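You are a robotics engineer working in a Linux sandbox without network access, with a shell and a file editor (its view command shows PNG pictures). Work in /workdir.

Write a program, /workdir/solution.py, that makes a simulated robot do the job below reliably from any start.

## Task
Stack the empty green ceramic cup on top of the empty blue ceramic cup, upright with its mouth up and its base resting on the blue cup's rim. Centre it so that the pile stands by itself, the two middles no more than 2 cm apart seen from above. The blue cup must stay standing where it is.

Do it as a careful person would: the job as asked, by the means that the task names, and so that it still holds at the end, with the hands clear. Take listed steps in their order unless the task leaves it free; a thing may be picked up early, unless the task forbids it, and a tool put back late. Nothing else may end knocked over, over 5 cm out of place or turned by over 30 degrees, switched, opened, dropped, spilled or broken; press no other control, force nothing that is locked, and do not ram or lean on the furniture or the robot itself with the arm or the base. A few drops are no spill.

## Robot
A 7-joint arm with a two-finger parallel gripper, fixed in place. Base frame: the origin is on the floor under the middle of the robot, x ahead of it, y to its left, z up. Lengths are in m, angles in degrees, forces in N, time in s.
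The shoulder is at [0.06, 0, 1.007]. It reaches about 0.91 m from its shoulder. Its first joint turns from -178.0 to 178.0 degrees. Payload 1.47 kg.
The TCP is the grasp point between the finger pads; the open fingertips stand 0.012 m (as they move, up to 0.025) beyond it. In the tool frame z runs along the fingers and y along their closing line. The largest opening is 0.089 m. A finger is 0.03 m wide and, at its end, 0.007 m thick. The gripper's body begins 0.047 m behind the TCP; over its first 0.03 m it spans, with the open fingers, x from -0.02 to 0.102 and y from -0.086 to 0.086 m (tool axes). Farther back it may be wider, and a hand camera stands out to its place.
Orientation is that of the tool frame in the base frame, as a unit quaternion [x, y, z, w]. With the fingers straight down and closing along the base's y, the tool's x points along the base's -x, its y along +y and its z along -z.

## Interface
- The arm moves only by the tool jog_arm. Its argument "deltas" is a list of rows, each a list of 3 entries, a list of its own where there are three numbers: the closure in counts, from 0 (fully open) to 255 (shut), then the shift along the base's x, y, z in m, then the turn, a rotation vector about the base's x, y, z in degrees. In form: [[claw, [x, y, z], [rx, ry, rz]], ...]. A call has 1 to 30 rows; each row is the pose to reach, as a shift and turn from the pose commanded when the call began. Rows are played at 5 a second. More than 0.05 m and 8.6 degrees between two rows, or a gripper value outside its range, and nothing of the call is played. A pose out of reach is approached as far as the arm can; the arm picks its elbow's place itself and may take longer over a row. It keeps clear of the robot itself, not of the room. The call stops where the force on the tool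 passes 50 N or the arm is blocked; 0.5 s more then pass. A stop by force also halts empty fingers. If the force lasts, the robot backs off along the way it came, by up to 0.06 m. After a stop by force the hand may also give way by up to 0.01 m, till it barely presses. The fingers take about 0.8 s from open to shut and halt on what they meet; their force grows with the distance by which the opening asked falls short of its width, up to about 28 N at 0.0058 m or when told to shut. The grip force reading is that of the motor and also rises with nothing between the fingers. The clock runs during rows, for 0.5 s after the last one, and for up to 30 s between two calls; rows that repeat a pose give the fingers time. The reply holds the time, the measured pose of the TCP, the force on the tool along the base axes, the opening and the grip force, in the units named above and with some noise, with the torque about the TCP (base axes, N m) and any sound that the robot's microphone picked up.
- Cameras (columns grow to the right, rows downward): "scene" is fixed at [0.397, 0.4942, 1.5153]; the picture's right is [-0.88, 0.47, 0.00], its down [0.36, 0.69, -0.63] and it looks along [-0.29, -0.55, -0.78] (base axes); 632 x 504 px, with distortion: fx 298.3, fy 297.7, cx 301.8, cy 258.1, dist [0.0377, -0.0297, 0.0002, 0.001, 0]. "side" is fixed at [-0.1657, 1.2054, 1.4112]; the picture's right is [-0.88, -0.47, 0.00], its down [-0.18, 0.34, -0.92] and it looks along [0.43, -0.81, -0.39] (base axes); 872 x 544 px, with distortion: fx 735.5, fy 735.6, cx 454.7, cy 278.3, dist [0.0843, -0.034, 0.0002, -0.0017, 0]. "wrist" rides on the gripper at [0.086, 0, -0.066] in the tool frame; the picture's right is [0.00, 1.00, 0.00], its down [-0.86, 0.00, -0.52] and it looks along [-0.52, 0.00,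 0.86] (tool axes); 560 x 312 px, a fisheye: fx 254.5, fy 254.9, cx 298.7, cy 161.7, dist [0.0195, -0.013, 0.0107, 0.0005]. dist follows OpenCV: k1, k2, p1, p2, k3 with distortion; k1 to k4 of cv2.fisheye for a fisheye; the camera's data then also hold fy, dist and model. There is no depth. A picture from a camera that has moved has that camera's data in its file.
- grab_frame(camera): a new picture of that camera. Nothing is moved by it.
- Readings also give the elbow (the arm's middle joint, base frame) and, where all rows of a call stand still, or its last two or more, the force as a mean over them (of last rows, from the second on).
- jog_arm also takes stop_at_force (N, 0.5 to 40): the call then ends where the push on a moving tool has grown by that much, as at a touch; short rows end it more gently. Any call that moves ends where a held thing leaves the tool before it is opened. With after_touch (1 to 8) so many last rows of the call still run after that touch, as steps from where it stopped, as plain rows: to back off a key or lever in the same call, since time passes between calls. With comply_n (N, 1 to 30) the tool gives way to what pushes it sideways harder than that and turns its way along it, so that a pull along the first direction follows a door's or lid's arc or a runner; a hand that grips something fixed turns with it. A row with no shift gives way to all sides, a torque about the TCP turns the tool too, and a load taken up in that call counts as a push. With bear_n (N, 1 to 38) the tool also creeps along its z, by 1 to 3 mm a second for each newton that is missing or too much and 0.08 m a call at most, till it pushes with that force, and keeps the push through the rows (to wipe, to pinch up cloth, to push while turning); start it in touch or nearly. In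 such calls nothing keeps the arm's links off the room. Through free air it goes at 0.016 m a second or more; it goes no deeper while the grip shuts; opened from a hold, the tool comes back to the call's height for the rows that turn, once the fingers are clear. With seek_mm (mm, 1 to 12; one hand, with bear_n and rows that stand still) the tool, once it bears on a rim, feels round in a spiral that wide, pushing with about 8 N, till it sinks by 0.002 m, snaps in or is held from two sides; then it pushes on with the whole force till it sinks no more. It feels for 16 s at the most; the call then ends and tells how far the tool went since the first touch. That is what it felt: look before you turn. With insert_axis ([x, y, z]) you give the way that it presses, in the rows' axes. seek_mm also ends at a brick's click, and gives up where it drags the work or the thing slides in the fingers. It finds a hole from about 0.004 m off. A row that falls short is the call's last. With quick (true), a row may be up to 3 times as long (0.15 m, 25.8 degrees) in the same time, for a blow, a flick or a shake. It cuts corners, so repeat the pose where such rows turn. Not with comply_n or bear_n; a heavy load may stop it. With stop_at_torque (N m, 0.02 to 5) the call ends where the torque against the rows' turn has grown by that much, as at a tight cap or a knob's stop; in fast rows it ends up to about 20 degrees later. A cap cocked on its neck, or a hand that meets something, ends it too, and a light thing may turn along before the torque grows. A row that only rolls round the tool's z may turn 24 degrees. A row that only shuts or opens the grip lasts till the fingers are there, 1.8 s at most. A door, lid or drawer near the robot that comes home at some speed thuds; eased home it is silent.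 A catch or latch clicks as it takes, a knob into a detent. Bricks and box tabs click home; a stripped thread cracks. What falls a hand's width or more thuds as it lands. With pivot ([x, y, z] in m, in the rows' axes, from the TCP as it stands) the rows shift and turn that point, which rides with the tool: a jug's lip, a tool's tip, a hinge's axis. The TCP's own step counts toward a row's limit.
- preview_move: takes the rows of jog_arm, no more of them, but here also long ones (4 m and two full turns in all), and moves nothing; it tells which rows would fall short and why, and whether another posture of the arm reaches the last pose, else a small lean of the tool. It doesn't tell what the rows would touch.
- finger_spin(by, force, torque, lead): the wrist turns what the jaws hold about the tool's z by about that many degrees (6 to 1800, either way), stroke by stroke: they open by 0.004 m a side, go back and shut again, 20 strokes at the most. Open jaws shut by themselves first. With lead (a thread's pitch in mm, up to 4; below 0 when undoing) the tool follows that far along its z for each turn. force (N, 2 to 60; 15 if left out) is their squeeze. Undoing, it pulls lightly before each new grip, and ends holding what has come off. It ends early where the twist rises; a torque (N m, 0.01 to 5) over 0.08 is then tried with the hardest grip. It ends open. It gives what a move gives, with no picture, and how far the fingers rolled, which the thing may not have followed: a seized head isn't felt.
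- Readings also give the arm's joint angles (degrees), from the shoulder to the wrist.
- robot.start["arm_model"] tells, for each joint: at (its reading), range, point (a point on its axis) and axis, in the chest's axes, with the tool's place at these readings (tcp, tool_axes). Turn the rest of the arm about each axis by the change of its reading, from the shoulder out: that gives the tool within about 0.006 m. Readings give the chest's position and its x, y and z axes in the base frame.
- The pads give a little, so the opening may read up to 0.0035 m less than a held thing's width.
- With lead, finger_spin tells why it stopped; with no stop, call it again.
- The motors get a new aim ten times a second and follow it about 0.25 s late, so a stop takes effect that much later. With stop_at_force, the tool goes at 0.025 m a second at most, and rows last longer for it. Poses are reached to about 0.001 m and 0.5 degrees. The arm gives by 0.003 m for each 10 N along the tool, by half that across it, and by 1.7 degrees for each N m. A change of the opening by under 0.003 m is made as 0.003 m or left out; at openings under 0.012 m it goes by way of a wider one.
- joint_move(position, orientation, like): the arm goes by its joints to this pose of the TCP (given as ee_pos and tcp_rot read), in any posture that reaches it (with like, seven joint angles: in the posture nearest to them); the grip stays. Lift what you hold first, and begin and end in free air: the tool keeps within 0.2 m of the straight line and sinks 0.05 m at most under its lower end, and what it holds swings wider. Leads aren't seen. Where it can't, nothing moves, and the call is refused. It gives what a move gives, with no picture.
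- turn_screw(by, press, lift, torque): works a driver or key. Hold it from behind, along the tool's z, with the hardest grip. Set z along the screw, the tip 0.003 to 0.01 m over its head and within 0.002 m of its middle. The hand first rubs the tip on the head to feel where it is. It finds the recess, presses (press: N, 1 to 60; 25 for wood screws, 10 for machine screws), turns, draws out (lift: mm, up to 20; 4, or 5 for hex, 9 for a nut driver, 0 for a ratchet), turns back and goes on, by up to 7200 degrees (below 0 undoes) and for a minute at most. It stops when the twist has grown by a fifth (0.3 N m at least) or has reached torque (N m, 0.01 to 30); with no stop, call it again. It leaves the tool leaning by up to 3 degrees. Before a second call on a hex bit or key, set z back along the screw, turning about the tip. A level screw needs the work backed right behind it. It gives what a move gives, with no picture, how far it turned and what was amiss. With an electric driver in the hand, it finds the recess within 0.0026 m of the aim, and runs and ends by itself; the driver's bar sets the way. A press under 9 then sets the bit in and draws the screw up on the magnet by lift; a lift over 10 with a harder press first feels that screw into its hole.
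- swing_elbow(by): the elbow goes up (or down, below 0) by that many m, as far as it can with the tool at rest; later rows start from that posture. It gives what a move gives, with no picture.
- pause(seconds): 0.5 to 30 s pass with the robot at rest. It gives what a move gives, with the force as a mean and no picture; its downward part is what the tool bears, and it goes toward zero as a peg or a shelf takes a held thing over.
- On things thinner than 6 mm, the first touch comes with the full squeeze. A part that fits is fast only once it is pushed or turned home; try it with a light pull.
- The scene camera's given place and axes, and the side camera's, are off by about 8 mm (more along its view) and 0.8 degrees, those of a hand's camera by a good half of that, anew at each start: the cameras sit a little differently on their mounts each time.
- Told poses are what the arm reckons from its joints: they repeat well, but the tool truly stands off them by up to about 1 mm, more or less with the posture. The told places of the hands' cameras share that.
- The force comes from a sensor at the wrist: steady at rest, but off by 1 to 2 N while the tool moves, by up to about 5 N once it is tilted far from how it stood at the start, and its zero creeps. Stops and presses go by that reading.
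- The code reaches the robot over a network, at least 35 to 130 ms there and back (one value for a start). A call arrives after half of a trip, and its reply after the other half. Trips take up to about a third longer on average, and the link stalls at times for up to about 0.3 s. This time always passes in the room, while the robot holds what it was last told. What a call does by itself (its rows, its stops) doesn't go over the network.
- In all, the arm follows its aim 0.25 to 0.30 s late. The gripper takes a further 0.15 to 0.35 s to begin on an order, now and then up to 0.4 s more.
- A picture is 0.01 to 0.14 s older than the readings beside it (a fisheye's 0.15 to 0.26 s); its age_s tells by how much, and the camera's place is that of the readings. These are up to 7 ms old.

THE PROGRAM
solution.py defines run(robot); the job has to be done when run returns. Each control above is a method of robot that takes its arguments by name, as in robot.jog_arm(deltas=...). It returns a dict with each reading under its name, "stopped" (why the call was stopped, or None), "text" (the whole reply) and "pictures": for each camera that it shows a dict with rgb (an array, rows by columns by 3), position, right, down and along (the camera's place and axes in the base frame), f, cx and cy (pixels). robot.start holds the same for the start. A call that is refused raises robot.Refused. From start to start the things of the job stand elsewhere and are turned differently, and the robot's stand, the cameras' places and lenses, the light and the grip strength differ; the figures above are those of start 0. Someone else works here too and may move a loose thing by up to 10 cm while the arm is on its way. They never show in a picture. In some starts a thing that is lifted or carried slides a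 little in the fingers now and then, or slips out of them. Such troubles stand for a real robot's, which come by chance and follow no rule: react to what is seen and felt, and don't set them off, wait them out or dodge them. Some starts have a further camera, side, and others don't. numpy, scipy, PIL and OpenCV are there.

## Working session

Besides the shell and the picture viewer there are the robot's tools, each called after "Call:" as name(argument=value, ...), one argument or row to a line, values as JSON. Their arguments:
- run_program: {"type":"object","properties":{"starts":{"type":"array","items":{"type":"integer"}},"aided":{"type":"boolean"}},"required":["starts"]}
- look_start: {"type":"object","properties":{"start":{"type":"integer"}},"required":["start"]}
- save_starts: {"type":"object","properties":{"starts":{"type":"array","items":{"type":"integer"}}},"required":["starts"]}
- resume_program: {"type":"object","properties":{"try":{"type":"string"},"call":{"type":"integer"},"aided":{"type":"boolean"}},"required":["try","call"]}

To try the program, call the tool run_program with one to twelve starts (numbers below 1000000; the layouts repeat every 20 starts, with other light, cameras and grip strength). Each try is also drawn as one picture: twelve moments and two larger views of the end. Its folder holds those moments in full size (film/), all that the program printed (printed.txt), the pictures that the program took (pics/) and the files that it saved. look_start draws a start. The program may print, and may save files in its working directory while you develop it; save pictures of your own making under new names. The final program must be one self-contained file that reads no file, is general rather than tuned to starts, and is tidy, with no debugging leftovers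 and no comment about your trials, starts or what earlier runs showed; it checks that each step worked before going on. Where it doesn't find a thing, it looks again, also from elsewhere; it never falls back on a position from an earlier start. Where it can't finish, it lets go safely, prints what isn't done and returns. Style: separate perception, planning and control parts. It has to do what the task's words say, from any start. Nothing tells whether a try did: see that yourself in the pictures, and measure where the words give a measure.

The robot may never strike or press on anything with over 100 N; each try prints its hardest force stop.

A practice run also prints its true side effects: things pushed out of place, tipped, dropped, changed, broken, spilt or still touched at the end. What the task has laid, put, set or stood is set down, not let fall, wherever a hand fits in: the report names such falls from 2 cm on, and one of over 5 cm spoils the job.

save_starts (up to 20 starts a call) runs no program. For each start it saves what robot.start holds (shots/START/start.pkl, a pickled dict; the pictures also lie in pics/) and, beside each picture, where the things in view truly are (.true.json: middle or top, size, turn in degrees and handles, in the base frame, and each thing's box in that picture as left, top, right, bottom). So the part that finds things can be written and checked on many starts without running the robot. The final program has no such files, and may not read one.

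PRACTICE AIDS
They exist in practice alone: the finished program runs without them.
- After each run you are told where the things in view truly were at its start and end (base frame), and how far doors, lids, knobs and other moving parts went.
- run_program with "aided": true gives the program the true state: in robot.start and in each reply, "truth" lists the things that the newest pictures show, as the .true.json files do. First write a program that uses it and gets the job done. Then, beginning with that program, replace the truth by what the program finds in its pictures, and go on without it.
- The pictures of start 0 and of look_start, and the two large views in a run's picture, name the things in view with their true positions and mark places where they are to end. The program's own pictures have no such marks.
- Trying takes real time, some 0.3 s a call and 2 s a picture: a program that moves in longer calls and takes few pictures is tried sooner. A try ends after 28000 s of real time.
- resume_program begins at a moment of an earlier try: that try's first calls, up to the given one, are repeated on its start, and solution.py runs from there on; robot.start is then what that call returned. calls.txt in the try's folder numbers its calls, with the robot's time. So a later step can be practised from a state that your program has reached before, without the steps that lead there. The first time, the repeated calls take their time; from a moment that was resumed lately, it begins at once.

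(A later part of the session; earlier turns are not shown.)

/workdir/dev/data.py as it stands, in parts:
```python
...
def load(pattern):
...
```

```bash
cd /workdir && wc -l dev/main.py && sed -n 1,420p dev/main.py
```

```text
785 dev/main.py
"""Stack the green cup on the blue cup.

The wrist camera finds both cups and is calibrated on the green one. The hand takes that cup from
above, leaning outward for reach, carries it close over bare table, raises it beside the blue cup
and lowers it onto the rim until it is felt to rest. Its seat in the fingers is measured all the way.
"""
import copy
from dataclasses import dataclass

import cv2
import numpy as np
from scipy import ndimage
from scipy.optimize import least_squares
from scipy.spatial.transform import Rotation

UP = np.array([0.0, 0.0, 1.0])

# The robot (m). The wrist is given as its distance behind the TCP and its offset from the tool's axis.
SHOULDER = np.array([0.06, 0.0, 1.007])
WRIST_BEHIND, WRIST_ASIDE, WRIST_REACH = 0.247, 0.076, 0.635
CAMERA_ON_TOOL = np.array([0.086, 0.0, -0.066])
CAMERA_PITCH = 31.0
OPEN, SHUT = 0, 255

# The cups (m). The table's nominal height only guides the first search; the true one is measured.
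CUP_RADIUS, CUP_HEIGHT = 0.027, 0.085
NOMINAL_TABLE = 0.76

# The circles that a cup shows from above, as (radius, depth below the mouth), and the weight of each.
OUTER, LIP, FLOOR = range(3)
CIRCLES = np.array([[0.0268, 0.0015], [0.0231, 0.001], [0.0226, 0.0785]])
TRUST = np.array([1.0, 0.5, 1.0])
MIN_SUPPORT = 0.55

# The handling (m).
GRIP_DEPTH = 0.025
TABLE_GAP = 0.02
RIM_GAP = 0.018
STAND_OFF = 0.085
MAX_SLIDE, MAX_SWING = 0.012, 8.0
SEAT_TOLERANCE = 0.004
PILE_TOLERANCE = 0.01
ATTEMPTS = 8


def unit(v):
    return v / np.maximum(np.linalg.norm(v, axis=-1, keepdims=True), 1e-12)


def ramp(x, zero, one):
    return np.clip((x - zero) / (one - zero), 0, 1)


def grid(*ranges):
    return np.stack(np.meshgrid(*ranges, indexing="ij"), axis=-1).reshape(-1, len(ranges))


def apart(a, b):
    """Distance seen from above."""
    return np.linalg.norm((a - b)[..., :2], axis=-1)


def at_level(point, z):
    return np.array([point[0], point[1], z])


def angle_between(a, b):
    return np.degrees(np.arccos(np.clip(a @ b, -1, 1)))


@dataclass
class Cup:
    """Pose of a cup: the middle of its mouth, and the unit axis from its base to its mouth."""
    mouth: np.ndarray
    axis: np.ndarray

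    @property
    def base(self):
        return self.mouth - CUP_HEIGHT * self.axis


# ======================================================================================= perception

class View:
    """A picture with the model of its camera, balanced to white and read for one cup's colour."""

    def __init__(self, picture, colour):
        self.position = np.array(picture["position"], float)
        self.axes = np.array([picture[key] for key in ("right", "down", "along")], float)
        self.focal = np.array([picture["f"], picture.get("fy", picture["f"])])
        self.centre = np.array([picture["cx"], picture["cy"]])
        self.dist = np.r_[picture.get("dist", []), np.zeros(5)][:5]
        self.fisheye = picture.get("model") == "fisheye"
        self.colour = colour

        rgb = np.asarray(picture["rgb"], np.float32)
        unclipped = rgb[rgb.max(axis=2) < 254][::7]
        level = unclipped.mean(axis=1)
        white = np.median(unclipped[level >= np.percentile(level, 45)], axis=0)
        self.rgb = cv2.GaussianBlur(rgb, (0, 0), 0.8) / np.maximum(white, 1)
        self.shade = self.rgb.mean(axis=2)
        r, g, b = self.rgb.transpose(2, 0, 1)
        self.tint = (g - (r + b) / 2) / (g + 0.1) if colour == "green" else 0.5 * (b - r) / (b + 0.1)
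        smooth, around = cv2.blur(self.tint, (3, 3)), np.ones((7, 7))
        self.near_tint = ramp(cv2.dilate(smooth, around), 0.04, 0.1)
        self.near_plain = ramp(cv2.erode(smooth, around), 0.11, 0.06)

    def mounted(self, mount):
        """The same picture with the camera shifted by mount[:3] and turned by mount[3:]."""
        view = copy.copy(self)
        view.position = self.position + mount[:3] @ self.axes
        view.axes = Rotation.from_rotvec(mount[3:]).as_matrix().T @ self.axes
        return view

    def local(self, points):
        return (points - self.position) @ self.axes.T

    def project(self, points):
        """Pixels of points in the base frame; far outside the picture for points out of view."""
        local, k = self.local(points), self.dist
        xy, depth = local[..., :2], local[..., 2:]
        angle = np.arctan2(np.linalg.norm(xy, axis=-1, keepdims=True), depth)
        if self.fisheye:
            a2 = angle ** 2
            plane = unit(xy) * angle * (1 + a2 * (k[0] + a2 * (k[1] + a2 * (k[2] + a2 * k[3]))))
        else:
            plane = xy / np.maximum(depth, 1e-3)
            r2 = (plane ** 2).sum(axis=-1, keepdims=True)
            plane = plane * (1 + r2 * (k[0] + r2 * (k[1] + r2 * k[4])))
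        return np.where(angle < (1.3 if self.fisheye else 1.0), plane * self.focal + self.centre, -1e3)

    def shows(self, pixels, margin=1):
        size = np.array(self.shade.shape[::-1])
        return ((pixels >= margin) & (pixels <= size - 1 - margin)).all(axis=-1)

    def glaze(self):
        """Per pixel, from 0 to 1, how much it looks like the cup's glaze."""
        r, g, b = self.rgb.transpose(2, 0, 1)
        if self.colour == "green":
            hue = ramp((g - np.maximum(r, b)) / (g + 0.05), 0.03, 0.12) * ramp(b / (g + 0.02), 0.2, 0.35)
            return hue * ramp((b - r) / (g + 0.05), 0.25, 0.15) * ramp(g, 1.1, 0.9)
        hue = ramp((b - r) / (b + 0.05), 0.15, 0.35) * ramp((b - g) / (b + 0.05), 0.05, 0.14)
        return hue * ramp(b, 0.85, 0.65)


def sample(image, pixels):
    return ndimage.map_coordinates(image, [pixels[..., 1], pixels[..., 0]], order=1, mode="nearest")


def spokes(axis, count):
    """Unit vectors spread evenly round an axis that is not level, or round each of several."""
    first = unit(np.cross(axis, [1.0, 0.0, 0.0]))
    second = np.cross(axis, first)
    turn = np.linspace(0, 2 * np.pi, count, endpoint=False)[:, None]
    return first[..., None, :] * np.cos(turn) + second[..., None, :] * np.sin(turn)


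def circle_points(mouth, axis, count):
    """Points on the circles of one cup or of several, indexed [circle, ..., point, xyz]."""
    around = spokes(axis, count)
    return np.array([(mouth - depth * axis)[..., None, :] + radius * around for radius, depth in CIRCLES])


def outline(view, mouth, axis, count):
    """Pixels of the circles, their outward normals in the picture, and which of them are visible."""
    points = circle_points(mouth, axis, count)
    pixels = view.project(points)
    tangent = np.roll(pixels, 1, axis=-2) - np.roll(pixels, -1, axis=-2)
    normals = unit(np.stack([tangent[..., 1], -tangent[..., 0]], axis=-1))
    visible = view.shows(pixels, 3)
    floor, eye = points[FLOOR] - mouth[..., None, :], (view.position - mouth)[..., None, :]
    above, below = np.abs((eye * axis[..., None, :]).sum(axis=-1, keepdims=True)), CIRCLES[FLOOR, 1]
    through_mouth = floor + (eye - floor) * below / (below + above)
    visible[FLOOR] &= np.linalg.norm(through_mouth, axis=-1) < CIRCLES[LIP, 0] - 0.001
    return pixels, normals, visible


def contrast(view, pixels, offset):
    """Edge strength across points of the circles.

    Outward, the picture brightens at each circle; the tint fades at lip and rim and sets in round the floor.
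    """
    inner, outer = sample(view.shade, pixels - offset), sample(view.shade, pixels + offset)
    brighter = (outer - inner) / (0.15 + (outer + inner) / 2)
    brighter[OUTER] = np.maximum(outer - inner, 0)[OUTER]
    paler = sample(view.tint, pixels - offset) - sample(view.tint, pixels + offset)
    paler[FLOOR] *= -1
    strength = (brighter + 2.5 * paler) * sample(view.near_tint, pixels)
    strength[OUTER] *= sample(view.near_plain, pixels[OUTER])
    return strength


class Edges:
    """The edges that a picture shows within some pixels of the circles of a supposed cup."""
    COUNT = 72

    def __init__(self, view, cup, reach):
        self.view = view
        pixels, self.normals, self.visible = outline(view, cup.mouth, cup.axis, self.COUNT)
        steps = np.arange(-reach, reach + 0.01, 0.25)
        normals = self.normals[..., None, :]
        rise = contrast(view, pixels[..., None, :] + steps[:, None] * normals, 0.75 * normals)
        peaks = rise * (rise >= ndimage.maximum_filter1d(rise, 3))
        peaks[..., [0, -1]] = 0
        best = (peaks * np.exp(-0.5 * (steps / reach) ** 2)).argmax(axis=-1)
        strength = np.take_along_axis(peaks, best[..., None], axis=-1)[..., 0]
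        self.pixels = pixels + steps[best][..., None] * self.normals
        self.weight = self.visible * ramp(strength, 0.02, 0.15) * TRUST[:, None]

    def misfit(self, cup):
        """How far, in pixels, the circles of this cup lie from the edges."""
        pixels = self.view.project(circle_points(cup.mouth, cup.axis, self.COUNT))
        return ((pixels - self.pixels) * self.normals).sum(axis=-1)

    def support(self, cup):
        """The share of the visible circles that lies on an edge."""
        on_edge = (np.abs(self.misfit(cup)) < 1.0) & (self.weight > 0.05)
        return on_edge.sum() / max(self.visible.sum(), self.COUNT)


def fit_cup(view, cup, free_axis=False):
    """Pull a supposed cup onto the edges in the picture; gives the cup and its support."""
    def varied(x):
        return Cup(cup.mouth + 0.001 * x[:3], unit(cup.axis + 0.01 * free_axis * x[3:] @ spokes(cup.axis, 4)[:2]))

    for reach in (4.0, 4.0, 3.0, 2.0, 1.5):
        edges = Edges(view, cup, reach)
        best = least_squares(lambda x: np.r_[(edges.weight * edges.misfit(varied(x)))[edges.visible], 0.1 * x],
                             np.zeros(5), loss="cauchy", f_scale=reach / 4, max_nfev=10)
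        cup = varied(best.x)
    return cup, edges.support(cup)


def best_match(view, mouths, axes, blur):
    """Of many supposed cups, the one whose circles lie best on edges, to within `blur` pixels."""
    pixels, normals, visible = outline(view, mouths, axes, 32)
    evidence = np.tanh(contrast(view, pixels, blur * normals) / 0.5) * visible
    best = (TRUST @ (evidence.sum(axis=2) / np.maximum(visible.sum(axis=2), 16))).argmax()
    return Cup(mouths[best], axes[best])


def spot_cup(view, level):
    """The place within reach where the picture best shows a cup's mouth at about this level, or None."""
    span = np.arange(-0.92, 0.92, 0.005)
    mouths = grid(SHOULDER[0] + span, span, [level])
    mouths = mouths[apart(mouths, SHOULDER) < 0.92]
    pixels = view.project(mouths)
    mouths = mouths[view.shows(pixels) & (sample(view.rgb[..., 1], pixels) < 0.7)]
    glaze, ring = view.glaze(), spokes(UP, 16)
    inside = view.project(mouths[:, None] + 0.75 * CUP_RADIUS * ring)
    filled = (sample(glaze, inside) * view.shows(inside)).mean(axis=1)
    outside = sample(glaze, view.project(mouths[:, None] + 1.3 * CUP_RADIUS * ring))
    clear_of_wall = unit(mouths[:, :2] - view.position[:2]) @ ring[:, :2].T > -0.3
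    scores = filled - (outside * clear_of_wall).sum(axis=1) / clear_of_wall.sum(axis=1)
    return mouths[scores.argmax()] if len(scores) and scores.max() > 0.65 else None


def measure_standing(view, level, free_axis=False):
    """The pose of an upright cup whose mouth is at about this level, or None."""
    mouth = spot_cup(view, level)
    if mouth is None:
        return None
    for blur, count, depth in ((4.0, 4, 0.2), (1.5, 3, 0.06)):
        distance, sight = np.linalg.norm(mouth - view.position), unit(mouth - view.position)
        span = np.arange(-count, count + 1) * blur / view.focal[0]
        shifts = distance * grid(span, span, np.linspace(-depth, depth, 9))
        mouths = mouth + shifts[:, :2] @ spokes(sight, 4)[:2] + shifts[:, 2:] * sight
        mouth = best_match(view, mouths, np.tile(UP, (len(mouths), 1)), blur).mouth
    cup, support = fit_cup(view, Cup(mouth, UP), free_axis)
    return cup if support >= MIN_SUPPORT else None


def measure_held(view, expected, closing):
    """The pose of the cup between the fingers, or None. It may have slid, or swung about the closing line."""
    fits = [fit_cup(view, expected, free_axis=True)]
    cup = expected
    for blur, step, swing, downward in ((4.0, 0.002, 4.0, 0.05), (1.5, 0.0007, 1.2, 0.003)):
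        sideways = np.cross(closing, cup.axis)
        tries = grid(np.arange(-5, 6) * step, np.arange(-2 * step, downward, 1.5 * step),
                     np.radians(np.arange(-5, 6) * swing))
        mouths = cup.mouth + tries[:, :1] * sideways - tries[:, 1:2] * cup.axis
        cup = best_match(view, mouths, np.cos(tries[:, 2:]) * cup.axis + np.sin(tries[:, 2:]) * sideways, blur)
    fits.append(fit_cup(view, cup, free_axis=True))
    cup, support = max(fits, key=lambda fit: fit[1])
    return cup if support >= MIN_SUPPORT else None


def on_level(view, point, level):
    """Where the line of sight to a point meets a known level."""
    sight = point - view.position
    return view.position + sight * (level - view.position[2]) / sight[2]


def fit_mount(sightings):
    """The shift and turn of the wrist camera on its mount, from (view, cup) pairs of one standing cup."""
    spread = np.array([0.003, 0.003, 0.007, 0.005, 0.005, 0.005])
    origin = sightings[0][1].mouth

    def residuals(x):
        parts = [x[:6]]
        for view, cup in sightings:
            true = view.mounted(x[:6] * spread)
            parts.append((true.local(origin + 0.001 * x[6:]) - view.local(cup.mouth)) / [0.0005, 0.0005, 0.004])
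            if angle_between(view.axes[2], -UP) < 10:
                parts.append((true.axes @ UP - view.axes @ cup.axis) / 0.003)
        return np.concatenate(parts)

    return least_squares(residuals, np.zeros(9)).x[:6] * spread


class TableMap:
    """How far each place on the table is from anything but bare table, the two cups left aside."""
    CELL, HALF = 0.004, 0.6

    def __init__(self, view, cups):
        rgb = cv2.GaussianBlur(view.rgb, (0, 0), 1.0)
        coloured = np.linalg.norm(rgb - view.shade[..., None], axis=2) / (view.shade + 0.1) > 0.2
        edged = np.hypot(*np.gradient(np.log(rgb + 0.1), axis=(0, 1))).max(axis=2) > 0.08
        clutter = (coloured | edged | (view.shade < 0.3)).astype(np.uint8)
        for mouth in cups:
            ring = 1.35 * CUP_RADIUS * spokes(UP, 16)
            body = view.project(np.vstack([mouth + ring, mouth - CUP_HEIGHT * UP + ring]))
            cv2.fillConvexPoly(clutter, cv2.convexHull(body.round().astype(np.int32)), 0)
        middle = np.mean(cups, axis=0) - CUP_HEIGHT * UP
        span = np.arange(-self.HALF, self.HALF, self.CELL)
        pixels = view.project(middle + grid(span, span, [0.0]))
        bare = view.shows(pixels) & (sample(clutter.astype(np.float32), pixels) < 0.5)
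        self.corner = middle[:2] - self.HALF
        self.distance = ndimage.distance_transform_edt(bare.reshape(len(span), -1)) * self.CELL

    def clearance(self, points):
        return ndimage.map_coordinates(self.distance, ((points[:, :2] - self.corner) / self.CELL).T, order=1)


# ========================================================================================= planning

def bearing(point, origin=SHOULDER):
    """Direction of a point seen from above, in degrees from the base's x."""
    return np.degrees(np.arctan2(point[1] - origin[1], point[0] - origin[0]))


def toward(heading):
    return np.array([np.cos(np.radians(heading)), np.sin(np.radians(heading)), 0.0])


def hand_rotation(heading, tilt):
    """Fingers down and leaning by `tilt` toward `heading`, closing level, with the camera ahead."""
    return Rotation.from_euler("ZY", [heading, -tilt], degrees=True) * Rotation.from_euler("x", 180, degrees=True)


def reachable(position, rotation):
    along = rotation.apply([0, 0, 1.0])
    arm = position - WRIST_BEHIND * along - SHOULDER
    across = np.linalg.norm(np.cross(arm, along))
    return np.hypot(across - WRIST_ASIDE, arm @ along) < WRIST_REACH


def camera_pose(target, distance, swivel=0.0, tilt=CAMERA_PITCH):
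    """The hand's pose that has the target in the middle of the picture; by default from straight above."""
    heading = bearing(target) + swivel
    rotation = hand_rotation(heading, tilt)
    sight = hand_rotation(heading, tilt - CAMERA_PITCH).apply([0, 0, 1.0])
    return target - distance * sight - rotation.apply(CAMERA_ON_TOOL), rotation


def overview_pose(place):
    """High over a place on the table, with the picture pitched so that the fingers hide none of it."""
    above = SHOULDER + toward(bearing(place)) * np.clip(apart(place, SHOULDER), 0.45, 0.66)
    rotation = hand_rotation(bearing(place), CAMERA_PITCH - 13)
    return at_level(above, place[2] + 0.42) - rotation.apply(CAMERA_ON_TOOL), rotation


def search_places(facing, level):
    """Places to look over when the cups' whereabouts are unknown, nearest first."""
    headings = sorted(np.arange(-100, 101, 40), key=lambda heading: abs(heading - facing))
    return [at_level(SHOULDER + radius * toward(heading), level) for radius in (0.56, 0.66) for heading in headings]


def calibration_poses(mouth):
    """Views of a cup that differ by a swivel and by a tilt, which together show the camera's offset."""
    swivels = [camera_pose(mouth, 0.2, swivel=swivel) for swivel in (70, 50, 30)]
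    tilts = [camera_pose(mouth, 0.2, tilt=tilt) for tilt in (3, 58)]
    return [next((pose for pose in poses if reachable(*pose)), poses[-1]) for poses in (swivels, tilts)]


def polyline(corners, step):
    """Points from the first corner to the last, at most `step` apart."""
    points = [corners[0]]
    for a, b in zip(corners, corners[1:]):
        points += list(np.linspace(a, b, int(np.ceil(apart(a, b) / step)) + 1)[1:])
    return np.array(points)


def plan_route(green, blue, table_map):
    """Corners of a way from the green cup to a stop beside the blue one, and whether it is all bare table."""
    if apart(green, blue) < STAND_OFF + 0.01:
        return [green], True
    blue = at_level(blue, green[2])
    straight = [green, blue + STAND_OFF * unit(green - blue)]
    routes = [straight]
    aside = np.cross(UP, unit(blue - green))
    for share, offset in grid([0.25, 0.5, 0.75], np.arange(-0.14, 0.15, 0.02)):
        via = green + share * (blue - green) + offset * aside
        if apart(via, blue) > STAND_OFF + 0.02 and abs(offset) < 0.4 * apart(green, blue):
            routes.append([green, via, blue + STAND_OFF * unit(via - blue)])

    def cost(route):
        clearance = table_map.clearance(polyline(route, 0.005))
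        length = apart(np.array(route[1:]), np.array(route[:-1])).sum() + 0.01 * len(route)
        return length + 2.0 * np.maximum(CUP_RADIUS + 0.02 - clearance, 0).sum()

    best = min(routes, key=cost)
    clearance = table_map.clearance(polyline(best, 0.005))
    bare = clearance.min() > min(CUP_RADIUS + 0.004, clearance[0] - 0.005)
    return (best, True) if bare else (straight, False)


def finger_room(mouth, heading, neighbour):
    """The gap between the open fingers round one cup and another cup."""
    offset = neighbour - mouth
```

```bash
cd /workdir && sed -n 420,1100p dev/main.py; cat dev/tail.py; cat dev/build.sh
```

```text
    offset = neighbour - mouth
    ahead, aside = offset @ toward(heading), abs(offset @ toward(heading + 90))
    return np.hypot(max(abs(ahead + 0.01) - 0.035, 0), max(aside - 0.068, 0)) - CUP_RADIUS


@dataclass
class Plan:
    """How the cup is moved. A swivel is the hand's heading less the bearing of the cup in it."""
    tilt: float
    pick_swivel: float
    place_swivel: float
    route: list
    bare: bool


def plan_move(green, blue, table_map):
    """A way to take, carry and place the cup within the arm's reach, or None."""
    route, bare = plan_route(green, blue, table_map)
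    arrival = (bearing(blue, route[-1]) - bearing(blue) + 180) % 360 - 180
    place_swivel = arrival - np.clip(arrival, -60, 60)  # keeps the blue cup in view from the stop
    grip, raised = -GRIP_DEPTH * UP, (CUP_HEIGHT - GRIP_DEPTH + RIM_GAP + MAX_SLIDE) * UP
    for tilt in (30.0, 38.0, 46.0):
        if not all(reachable(mouth + raised, hand_rotation(bearing(mouth) + place_swivel, tilt))
                   for mouth in (route[-1], blue)):
            continue
        swivels = [swivel for swivel in np.r_[place_swivel, np.arange(-120, 121, 10)]
                   if reachable(green + grip + 0.07 * UP, hand_rotation(bearing(green) + swivel, tilt))]
        if swivels:
            pick_swivel = max(swivels, key=lambda swivel: (
                min(finger_room(green, bearing(green) + swivel, blue), 0.012), -abs(swivel - place_swivel)))
            return Plan(tilt, pick_swivel, place_swivel, route, bare)
    return None


def carrying_pose(held, base, swivel, tilt):
    """The hand's pose that has the held cup (given in the tool frame) upright with its base at a place."""
    rotation = hand_rotation(bearing(base) + swivel, tilt)
    rotation = Rotation.align_vectors([UP], [rotation.apply(held.axis)])[0] * rotation
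    return base - rotation.apply(held.base), rotation


# ========================================================================================== control

class Setback(Exception):
    """A step did not work; the job is begun anew from what is then seen."""


class Arm:
    """Moves to absolute poses, the grip, and the wrist camera."""

    def __init__(self, robot):
        self.robot, self.reading = robot, robot.start
        self.claw = OPEN

    @property
    def position(self):
        return np.array(self.reading["ee_pos"], float)

    @property
    def rotation(self):
        return Rotation.from_quat(self.reading["tcp_rot"])

    @property
    def width(self):
        return self.reading["gripper_width"]

    def to_tool(self, cup):
        return Cup(self.rotation.inv().apply(cup.mouth - self.position), self.rotation.inv().apply(cup.axis))

    def from_tool(self, cup):
        return Cup(self.position + self.rotation.apply(cup.mouth), self.rotation.apply(cup.axis))

    def picture(self):
        return self.robot.grab_frame(camera="wrist")["pictures"]["wrist"]

    def jog(self, shifts, turns, **options):
        """Play rows; tells whether the call ran to its end."""
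        rows = [[self.claw, list(map(float, shift)), list(map(float, turn))] for shift, turn in zip(shifts, turns)]
        self.reading = self.robot.jog_arm(deltas=rows, **options)
        return not self.reading["stopped"]

    def grip(self, claw):
        self.claw = claw
        self.jog(np.zeros((2, 3)), np.zeros((2, 3)))

    def move(self, position, rotation, speed=0.2):
        """Go straight to a pose, easing in and out."""
        for _ in range(3):
            shift, turn = position - self.position, (rotation * self.rotation.inv()).as_rotvec(degrees=True)
            count = int(1.5 * max(np.linalg.norm(shift) / (speed / 5), np.linalg.norm(turn) / 8.0)) + 1
            way = np.linspace(0, 1, min(count, 28) + 1)[1:]
            way = (way * way * (3 - 2 * way) * min(28 / count, 1))[:, None]
            way = np.vstack([way, way[-1], way[-1]])
            if not self.jog(way * shift, way * turn):
                raise Setback(f"a move ended early ({self.reading['stopped']})")
            if (np.linalg.norm(position - self.position) < 0.0025
                    and np.degrees((rotation * self.rotation.inv()).magnitude()) < 1.5):
                return
        raise Setback("the arm does not reach a pose")

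    def rise_to(self, z):
        if self.position[2] < z - 0.005:
            self.move(at_level(self.position, z), self.rotation, speed=0.12)

    def lower(self, depth, force):
        """Go down slowly by `depth` at most; tells whether something was touched."""
        steps = np.linspace(0, depth, min(int(depth / 0.004) + 1, 30) + 1)[1:, None]
        return not self.jog(-steps * UP, 0 * steps * UP, stop_at_force=force)

    def swing(self, position, rotation):
        """Go to a pose high in free air, in a posture with the elbow up."""
        try:
            self.reading = self.robot.joint_move(position=position.tolist(), orientation=rotation.as_quat().tolist(),
                                                 like=[float(bearing(position)), -10, 0, 105, 0, 60, 0])
        except self.robot.Refused:
            self.move(position, rotation)


class Job:
    """The steps of the job, each checked before the next."""

    def __init__(self, robot):
        self.arm = Arm(robot)
        self.mount = None
        self.level = NOMINAL_TABLE + CUP_HEIGHT  # of the mouth of a cup that stands on the table
        self.seen = {}  # where each cup's mouth was seen last
        self.held = self.first_hold = None  # the green cup in the tool frame, now and when taken
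        self.refuge = None  # the last place on its way where the cup can be stood down
        for colour in ("green", "blue"):
            spots = [spot_cup(View(picture, colour), self.level) for picture in robot.start["pictures"].values()]
            spots = [spot for spot in spots if spot is not None]
            if spots:
                self.seen[colour] = min(spots, key=lambda spot: apart(np.array(spots), spot).sum())

    def attempt(self):
        table_map = self.survey()
        green = self.inspect_green()
        plan = plan_move(green, self.seen["blue"], table_map)
        if plan is None:
            raise Setback("a cup is out of reach")
        self.take(green, plan.pick_swivel, plan.tilt)
        self.level, self.refuge = self.arm.from_tool(self.held).mouth[2], green
        self.carry(plan)
        blue = self.raise_beside_blue(plan)
        for _ in range(3):
            self.seat(blue, plan)
            top = self.inspect_pile(blue, plan)
            if apart(top.mouth, blue) < PILE_TOLERANCE and angle_between(top.axis, UP) < 4:
                self.withdraw(top, plan)
                return apart(top.mouth, blue)
            self.take(top.mouth, plan.place_swivel, plan.tilt)
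        raise Setback("the green cup does not stay centred")

    def view(self, picture, colour):
        view = View(picture, colour)
        return view if self.mount is None else view.mounted(self.mount)

    def look_over(self, place):
        """Look down on a place from high up; gives the view and the colours of the cups found in it."""
        self.arm.rise_to(self.level + 0.16)
        self.arm.swing(*overview_pose(place))
        picture, found = self.arm.picture(), set()
        for colour in ("green", "blue"):
            view = self.view(picture, colour)
            spot = spot_cup(view, self.level)
            if spot is not None:
                self.seen[colour] = spot
                found.add(colour)
        return view, found

    def survey(self):
        """Find both cups, searching round if need be, and map the table between them."""
        places = search_places(bearing(self.arm.position), self.level)
        if self.seen:
            places.insert(0, np.mean(list(self.seen.values()), axis=0))
        found = set()
        for place in places:
            view, new = self.look_over(place)
            found |= new
            if len(found) == 2:
                cups = list(self.seen.values())
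                if apart(np.mean(cups, axis=0), place) > 0.06:
                    view, _ = self.look_over(np.mean(cups, axis=0))
                return TableMap(view, list(self.seen.values()))
        raise Setback(f"no standing {' or '.join(sorted({'green', 'blue'} - found))} cup is to be seen")

    def sight_green(self, near, tolerance, free_axis=False):
        """Measure the standing green cup from here; it has to be about where it is expected."""
        view = self.view(self.arm.picture(), "green")
        cup = measure_standing(view, near[2], free_axis)
        if cup is None:
            raise Setback("the green cup is not seen standing where it was")
        self.seen["green"] = on_level(view, cup.mouth, self.level)
        if apart(cup.mouth, near) > tolerance:
            raise Setback("the green cup has moved")
        return view, cup

    def inspect_green(self):
        """Measure the green cup from above; the first time, calibrate the camera on it."""
        rough = self.seen["green"]
        above = camera_pose(rough, 0.2)
        self.arm.move(*above)
        view, cup = self.sight_green(rough, 0.04, free_axis=True)
        if self.mount is not None:
            return cup.mouth
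        sightings = [(view, cup)]
        for pose in calibration_poses(cup.mouth):
            self.arm.move(*pose)
            sightings.append(self.sight_green(cup.mouth, 0.03, free_axis=len(sightings) == 1))
        self.arm.move(*above)
        view, cup = self.sight_green(cup.mouth, 0.002, free_axis=True)
        self.mount = fit_mount(sightings + [(view, cup)])
        true = view.mounted(self.mount)
        mouth = true.position + view.local(cup.mouth) @ true.axes
        self.level = mouth[2]
        return mouth

    def measure_hold(self, expected):
        """The cup between the fingers as the camera sees it (or None), and the picture."""
        for _ in range(2):
            picture = self.arm.picture()
            cup = measure_held(self.view(picture, "green"), expected, self.arm.rotation.apply([0, 1.0, 0]))
            if cup is not None:
                break
        return cup, picture

    def take(self, mouth, swivel, tilt):
        """Grip the standing green cup just below its rim."""
        arm, rotation = self.arm, hand_rotation(bearing(mouth) + swivel, tilt)
        arm.move(mouth + 0.1 * UP, rotation)
        arm.move(mouth + 0.045 * UP, rotation, speed=0.1)
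        mouth = self.sight_green(mouth, 0.015)[1].mouth
        if apart(mouth, arm.position) > 0.002:
            arm.move(mouth + 0.045 * UP, rotation, speed=0.05)
        if arm.lower(arm.position[2] - mouth[2] + GRIP_DEPTH, force=6):
            raise Setback("the fingers met something on the way down")
        cup, _ = self.measure_hold(Cup(mouth, UP))
        if cup is None or apart(cup.mouth, arm.position) > 0.006:
            raise Setback("the green cup is not between the fingers")
        arm.grip(SHUT)
        self.held = self.first_hold = arm.to_tool(cup)
        self.check_hold()
        self.first_hold = self.held

    def check_hold(self):
        """Follow small slides of the cup in the fingers and refuse large ones; gives the picture."""
        if abs(self.arm.width - 2 * CUP_RADIUS) > 0.006:
            raise Setback("the green cup is not in the fingers")
        cup, picture = self.measure_hold(self.arm.from_tool(self.held))
        if cup is None:
            raise Setback("the green cup sits in the fingers in an unknown way")
        self.held = self.arm.to_tool(cup)
        if (np.linalg.norm(self.held.mouth - self.first_hold.mouth) > MAX_SLIDE
                or angle_between(self.held.axis, self.first_hold.axis) > MAX_SWING):
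            raise Setback("the green cup has slid in the fingers")
        return picture

    def bring(self, place, gap, swivel, tilt, speed=0.12):
        """Bring the held cup's base to `gap` over the table at a place, and check the hold; gives the picture."""
        base = at_level(place, self.level - CUP_HEIGHT + gap)
        self.arm.move(*carrying_pose(self.held, base, swivel, tilt), speed=speed)
        return self.check_hold()

    def carry(self, plan):
        """Carry the cup along the route: low where that is bare, so that a slip would be a short fall."""
        gap = TABLE_GAP if plan.bare else CUP_HEIGHT + RIM_GAP
        stops = polyline(plan.route, 0.1)
        swivels = np.linspace(plan.pick_swivel, plan.place_swivel, len(stops))
        for stop, swivel in zip(stops, swivels):
            picture = self.bring(stop, gap, swivel, plan.tilt)
            if plan.bare:
                self.refuge = stop
            blue = spot_cup(self.view(picture, "blue"), self.level)
            if blue is not None and apart(blue, self.seen["blue"]) > 0.03:
                self.seen["blue"] = blue
                raise Setback("the blue cup has moved")

    def raise_beside_blue(self, plan):
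        """Lift the cup clear of the blue one's rim; gives the middle of that rim, measured from there."""
        picture = self.bring(plan.route[-1], CUP_HEIGHT + RIM_GAP, plan.place_swivel, plan.tilt)
        for _ in range(2):
            view = self.view(picture, "blue")
            cup = measure_standing(view, self.level)
            if cup is not None and apart(cup.mouth, self.seen["blue"]) < 0.03:
                self.seen["blue"] = on_level(view, cup.mouth, self.level)
                return self.seen["blue"]
            picture = self.arm.picture()
        raise Setback("the blue cup is not seen standing where it was")

    def seat(self, blue, plan):
        """Lower the held cup onto the rim, and let go only once it is felt and seen to rest there."""
        for _ in range(4):
            self.bring(blue, CUP_HEIGHT + RIM_GAP, plan.place_swivel, plan.tilt)
            base = self.arm.from_tool(self.held).base
            if apart(base, blue) > SEAT_TOLERANCE / 2:
                continue
            touched = self.arm.lower(base[2] - blue[2] + 0.008, force=3)
            self.check_hold()
            base = self.arm.from_tool(self.held).base
            if touched and apart(base, blue) < SEAT_TOLERANCE and abs(base[2] - blue[2]) < SEAT_TOLERANCE:
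                self.release()
                return
        raise Setback("the green cup does not come to rest on the rim")

    def release(self):
        """Open the fingers and take them up off the cup."""
        self.arm.grip(OPEN)
        self.held = None
        self.arm.rise_to(self.arm.position[2] + 0.07)

    def inspect_pile(self, blue, plan):
        """The pose of the green cup, which has to stand one cup's height above the table."""
        mouth = blue + CUP_HEIGHT * UP
        self.arm.move(*camera_pose(mouth, 0.17, plan.place_swivel, plan.tilt))
        _, cup = self.sight_green(mouth, 0.03, free_axis=True)
        if abs(cup.mouth[2] - mouth[2]) > 0.015:
            raise Setback("the green cup is not on top of the blue one")
        return cup

    def withdraw(self, top, plan):
        """Take the hand well away from the pile."""
        away = 0.05 * UP - 0.1 * toward(bearing(top.mouth) + plan.place_swivel)
        self.arm.move(self.arm.position + away, self.arm.rotation)

    def let_go(self):
        """After a setback: stand the cup on the table if it is still held, and clear the hand."""
        arm = self.arm
        if arm.claw == SHUT:
            arm.grip(SHUT)
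            if arm.width > 0.003:
                self.stand_down()
            else:
                arm.rise_to(self.level + 0.05)
            self.release()
        arm.rise_to(self.level + 0.1)

    def stand_down(self):
        """Level the held cup over the last bare place and lower it until the table bears it."""
        arm, cup = self.arm, self.arm.from_tool(self.held)
        table = self.level - CUP_HEIGHT
        place = cup.base if self.refuge is None else self.refuge
        rotation = Rotation.align_vectors([UP], [cup.axis])[0] * arm.rotation
        base = at_level(place, max(cup.base[2], table + 0.004))
        arm.move(base - rotation.apply(self.held.base), rotation, speed=0.1)
        for _ in range(3):
            height = arm.from_tool(self.held).base[2] - table
            if height < SEAT_TOLERANCE:
                return
            arm.lower(height + 0.008, force=3)


def run(robot):
    job = Job(robot)
    for _ in range(ATTEMPTS):
        try:
            offset = job.attempt()
        except (Setback, robot.Refused) as setback:
            print(f"Setback: {setback}.")
            try:
                job.let_go()
            except (Setback, robot.Refused) as trouble:
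                print(f"While letting go: {trouble}.")
        else:
            print(f"Done: the green cup stands on the blue cup, {1000 * offset:.1f} mm off its middle.")
            return
    print("Not done: the green cup does not stand on the blue cup.")


# ---- development wrapper
_run = run


def run(robot):
    import pickle, sys
    log = [("start", robot.start, {k: v for k, v in robot.start.items() if k != "pictures"})]

    class Spy:
        Refused = robot.Refused
        start = robot.start

        def __getattr__(self, name):
            def call(**kw):
                rep = getattr(robot, name)(**kw)
                f, names = sys._getframe(1), []
                while f:
                    if f.f_code.co_qualname.startswith("Job."):
                        names.append(f.f_code.co_name)
                    f = f.f_back
                last = {k: v for k, v in rep.items() if k != "pictures"} if "ee_pos" in rep else log[-1][2]
                log.append(("/".join(names[::-1][1:]) or "/".join(names), dict(rep, call=name, args=kw), last))
                return rep
            return call

    jobs = []
    init = Job.__init__
    Job.__init__ = lambda self, r: (jobs.append(self), init(self, r))[1]
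    try:
        _run(Spy())
    finally:
        pickle.dump(log, open("log.pkl", "wb"))
        pickle.dump(jobs[0].mount, open("mount.pkl", "wb"))
cd /workdir; cat dev/main.py dev/tail.py > solution.py; python3 -m py_compile solution.py
```

Call:
run_program(
  starts=[0,6,17,19],
  aided=true,
)

```text
start 0: the program ran to its end; ended at 131 s after 91 calls; force stops 0; side effects: none; picture: runs/007_start0/film.png
truly, at the start (base frame, m): pencil pot middle [0.296, 0.412, 0.802], turned -176.0 degrees; paint brush pot middle [0.583, 0.27, 0.802], turned -65.0 degrees
truly, at the end (base frame, m): pencil pot middle [0.583, 0.27, 0.887], turned 136.0 degrees; paint brush pot middle [0.583, 0.27, 0.802], turned -65.0 degrees; press-out ring middle [0.585, 0.458, 0.775], turned -45.0 degrees; backing card middle [0.785, 0.311, 0.761], turned -41.0 degrees
truly, parts that move: board clip turns from 0 (shut) to 28 (open) degrees: -0 at the start, -0 to -0 on the way, -0 at the end; press screw turns from 0 (shut) to 1800 (open) degrees: 0 at the start, 0 to 0 on the way, 0 at the end; press yoke slides from 0 (shut) to 60 (open) mm: 0 at the start, 0 to 0 on the way, 0 at the end; press platen slides from 0 (shut) to 14 (open) mm: -0 at the start, -0 to -0 on the way, -0 at the end
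Setback: the green cup is not seen standing where it was.
Setback: the green cup has slid in the fingers.
Setback: the green cup sits in the fingers in an unknown way.
Done: the green cup stands on the blue cup, 1.0 mm off its middle.

start 6: the program ran to its end; ended at 63 s after 42 calls; force stops 0; side effects: none; picture: runs/007_start6/film.png
truly, at the start (base frame, m): pencil pot middle [0.293, 0.486, 0.802], turned -99.0 degrees; paint brush pot middle [0.792, 0.262, 0.802], turned 80.0 degrees
truly, at the end (base frame, m): pencil pot middle [0.791, 0.261, 0.887], turned -139.0 degrees; paint brush pot middle [0.792, 0.262, 0.802], turned 80.0 degrees; press screw middle [1.043, 0.23, 1.0], turned to 0.0 degrees (shut 0.0, open 1800.0); backing card middle [0.856, 0.382, 0.761], turned -41.0 degrees; press-out ring middle [0.656, 0.529, 0.775], turned -45.0 degrees; press yoke middle [1.054, 0.24, 0.87], slid to 0.0 (shut 0.0, open 0.06); press platen middle [1.054, 0.24, 0.844], slid to -0.0 (shut 0.0, open 0.014)
truly, parts that move: board clip turns from 0 (shut) to 28 (open) degrees: -0 at the start, -0 to -0 on the way, -0 at the end; press platen slides from 0 (shut) to 14 (open) mm: -0 at the start, -0 to -0 on the way, -0 at the end; press yoke slides from 0 (shut) to 60 (open) mm: 0 at the start, 0 to 0 on the way, 0 at the end; press screw turns from 0 (shut) to 1800 (open) degrees: 0 at the start, 0 to 0 on the way, 0 at the end; glue gun trigger turns from 0 (shut) to 16 (open) degrees: -0 at the start, -0 to -0 on the way, -0 at the end; hot-melt stick slides from 0 (shut) to 64 (open) mm: 0 at the start, 0 to 0 on the way, 0 at the end; glue gun switch slides from 0 (shut) to 7 (open) mm: 0 at the start, 0 to 0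 on the way, 0 at the end
Done: the green cup stands on the blue cup, 1.0 mm off its middle.

start 17: the program ran to its end; ended at 52 s after 32 calls; force stops 0; side effects: none; picture: runs/007_start17/film.png
truly, at the start (base frame, m): pencil pot middle [0.526, 0.352, 0.802], turned 164.0 degrees; paint brush pot middle [0.433, 0.297, 0.802], turned 67.0 degrees
truly, at the end (base frame, m): pencil pot middle [0.433, 0.297, 0.887], turned -101.0 degrees; paint brush pot middle [0.433, 0.297, 0.802], turned 67.0 degrees; press-out ring middle [0.621, 0.494, 0.775], turned -45.0 degrees; backing card middle [0.82, 0.347, 0.761], turned -41.0 degrees
Done: the green cup stands on the blue cup, 0.4 mm off its middle.

start 19: the program ran to its end; ended at 45 s after 32 calls; force stops 0; side effects: none; picture: runs/007_start19/film.png
truly, at the start (base frame, m): pencil pot middle [0.558, 0.265, 0.802], turned 81.0 degrees; paint brush pot middle [0.607, 0.353, 0.802], turned 59.0 degrees
truly, at the end (base frame, m): pencil pot middle [0.607, 0.353, 0.887], turned 85.0 degrees; paint brush pot middle [0.607, 0.353, 0.802], turned 59.0 degrees; press-out ring middle [0.656, 0.458, 0.775], turned -45.0 degrees
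Done: the green cup stands on the blue cup, 0.2 mm off its middle.
```

View /workdir/runs/007_start0/film.png

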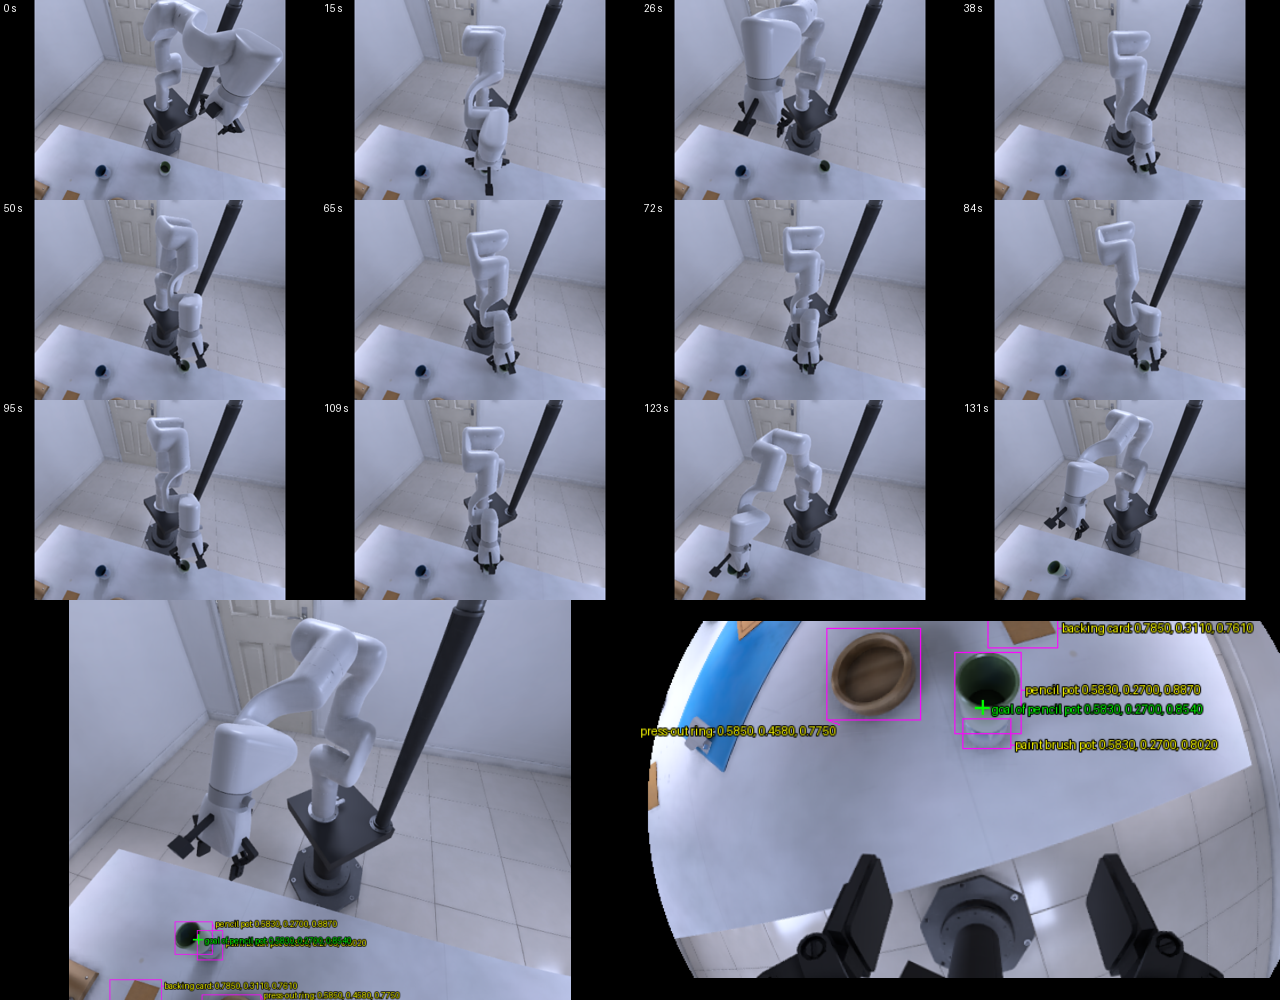

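```bash
cd /workdir && cat dev/data.py; cat dev/mont.py; cat > dev/show.py <<'EOF'
import pickle, sys, numpy as np
np.set_printoptions(precision=4, suppress=True, linewidth=200)
log = pickle.load(open(sys.argv[1] + '/log.pkl', 'rb'))
for i, (tag, rep, last) in enumerate(log):
    t = {x['name']: x for x in rep.get('truth', [])} if rep.get('truth') else {}
    g = t.get('pencil pot'); b = t.get('paint brush pot')
    print(i, tag, rep.get('call'), 't=%.1f' % last['time'], np.array(last['ee_pos']), 'w=%.4f' % last['gripper_width'], rep.get('stopped') or '', 'G', g and np.array(g.get('middle')), 'B', b and np.array(b.get('middle')))
EOF
python3 - <<'EOF'
import pickle
log = pickle.load(open('/workdir/runs/007_start0/log.pkl','rb'))
print(log[2][1].keys()); print(log[2][1].get('truth'))
EOF
```

```text
import pickle,glob,numpy as np
def load(pattern):
    out=[]
    for d in sorted(glob.glob(pattern),key=lambda x:(x.split('_')[0],int(x.split('start')[-1]))):
        try: L=pickle.load(open(d+'/log.pkl','rb'))
        except FileNotFoundError: continue
        for tag,rep,last in L:
            th={t['name']:t for t in rep.get('truth',[]) or []}
            for c,p in (rep.get('pictures') or {}).items():
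                out.append(dict(run=d,start=int(d.split('start')[-1]),tag=tag,cam=c,pic=p,arm=last,green=th.get('pencil pot'),blue=th.get('paint brush pot'),things=th))
    return out
import sys,glob,cv2,numpy as np,os
def mont(files,out,cols=3,w=560,h=312):
    ims=[]
    for f in files:
        im=cv2.imread(f); s=min(w/im.shape[1],h/im.shape[0]); im=cv2.resize(im,None,fx=s,fy=s,interpolation=cv2.INTER_AREA)
        t=np.zeros((h,w,3),np.uint8); t[:im.shape[0],:im.shape[1]]=im
        cv2.putText(t,os.path.basename(f),(5,18),0,0.55,(0,0,255),2); ims.append(t)
    while len(ims)%cols: ims.append(ims[0]*0)
    cv2.imwrite(out,np.vstack([np.hstack(ims[i:i+cols]) for i in range(0,len(ims),cols)]))
if __name__=='__main__':
    mont(sorted(glob.glob(sys.argv[1]+'/pics/*'+(sys.argv[2] if len(sys.argv)>2 else '')+'.png')),'/tmp/m.png')
dict_keys(['stopped', 'text', 'taken', 'truth', 'pictures', 'call', 'args'])
[{'name': 'pencil pot', 'centre': [0.296, 0.412, 0.802], 'size': [0.054, 0.054, 0.085], 'yaw': -176.0, 'tilt': 0, 'foot_top_z': [0.76, 0.845]}, {'name': 'paint brush pot', 'centre': [0.583, 0.27, 0.802], 'size': [0.054, 0.054, 0.085], 'yaw': -65.0, 'tilt': 0, 'foot_top_z': [0.76, 0.845]}]
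```

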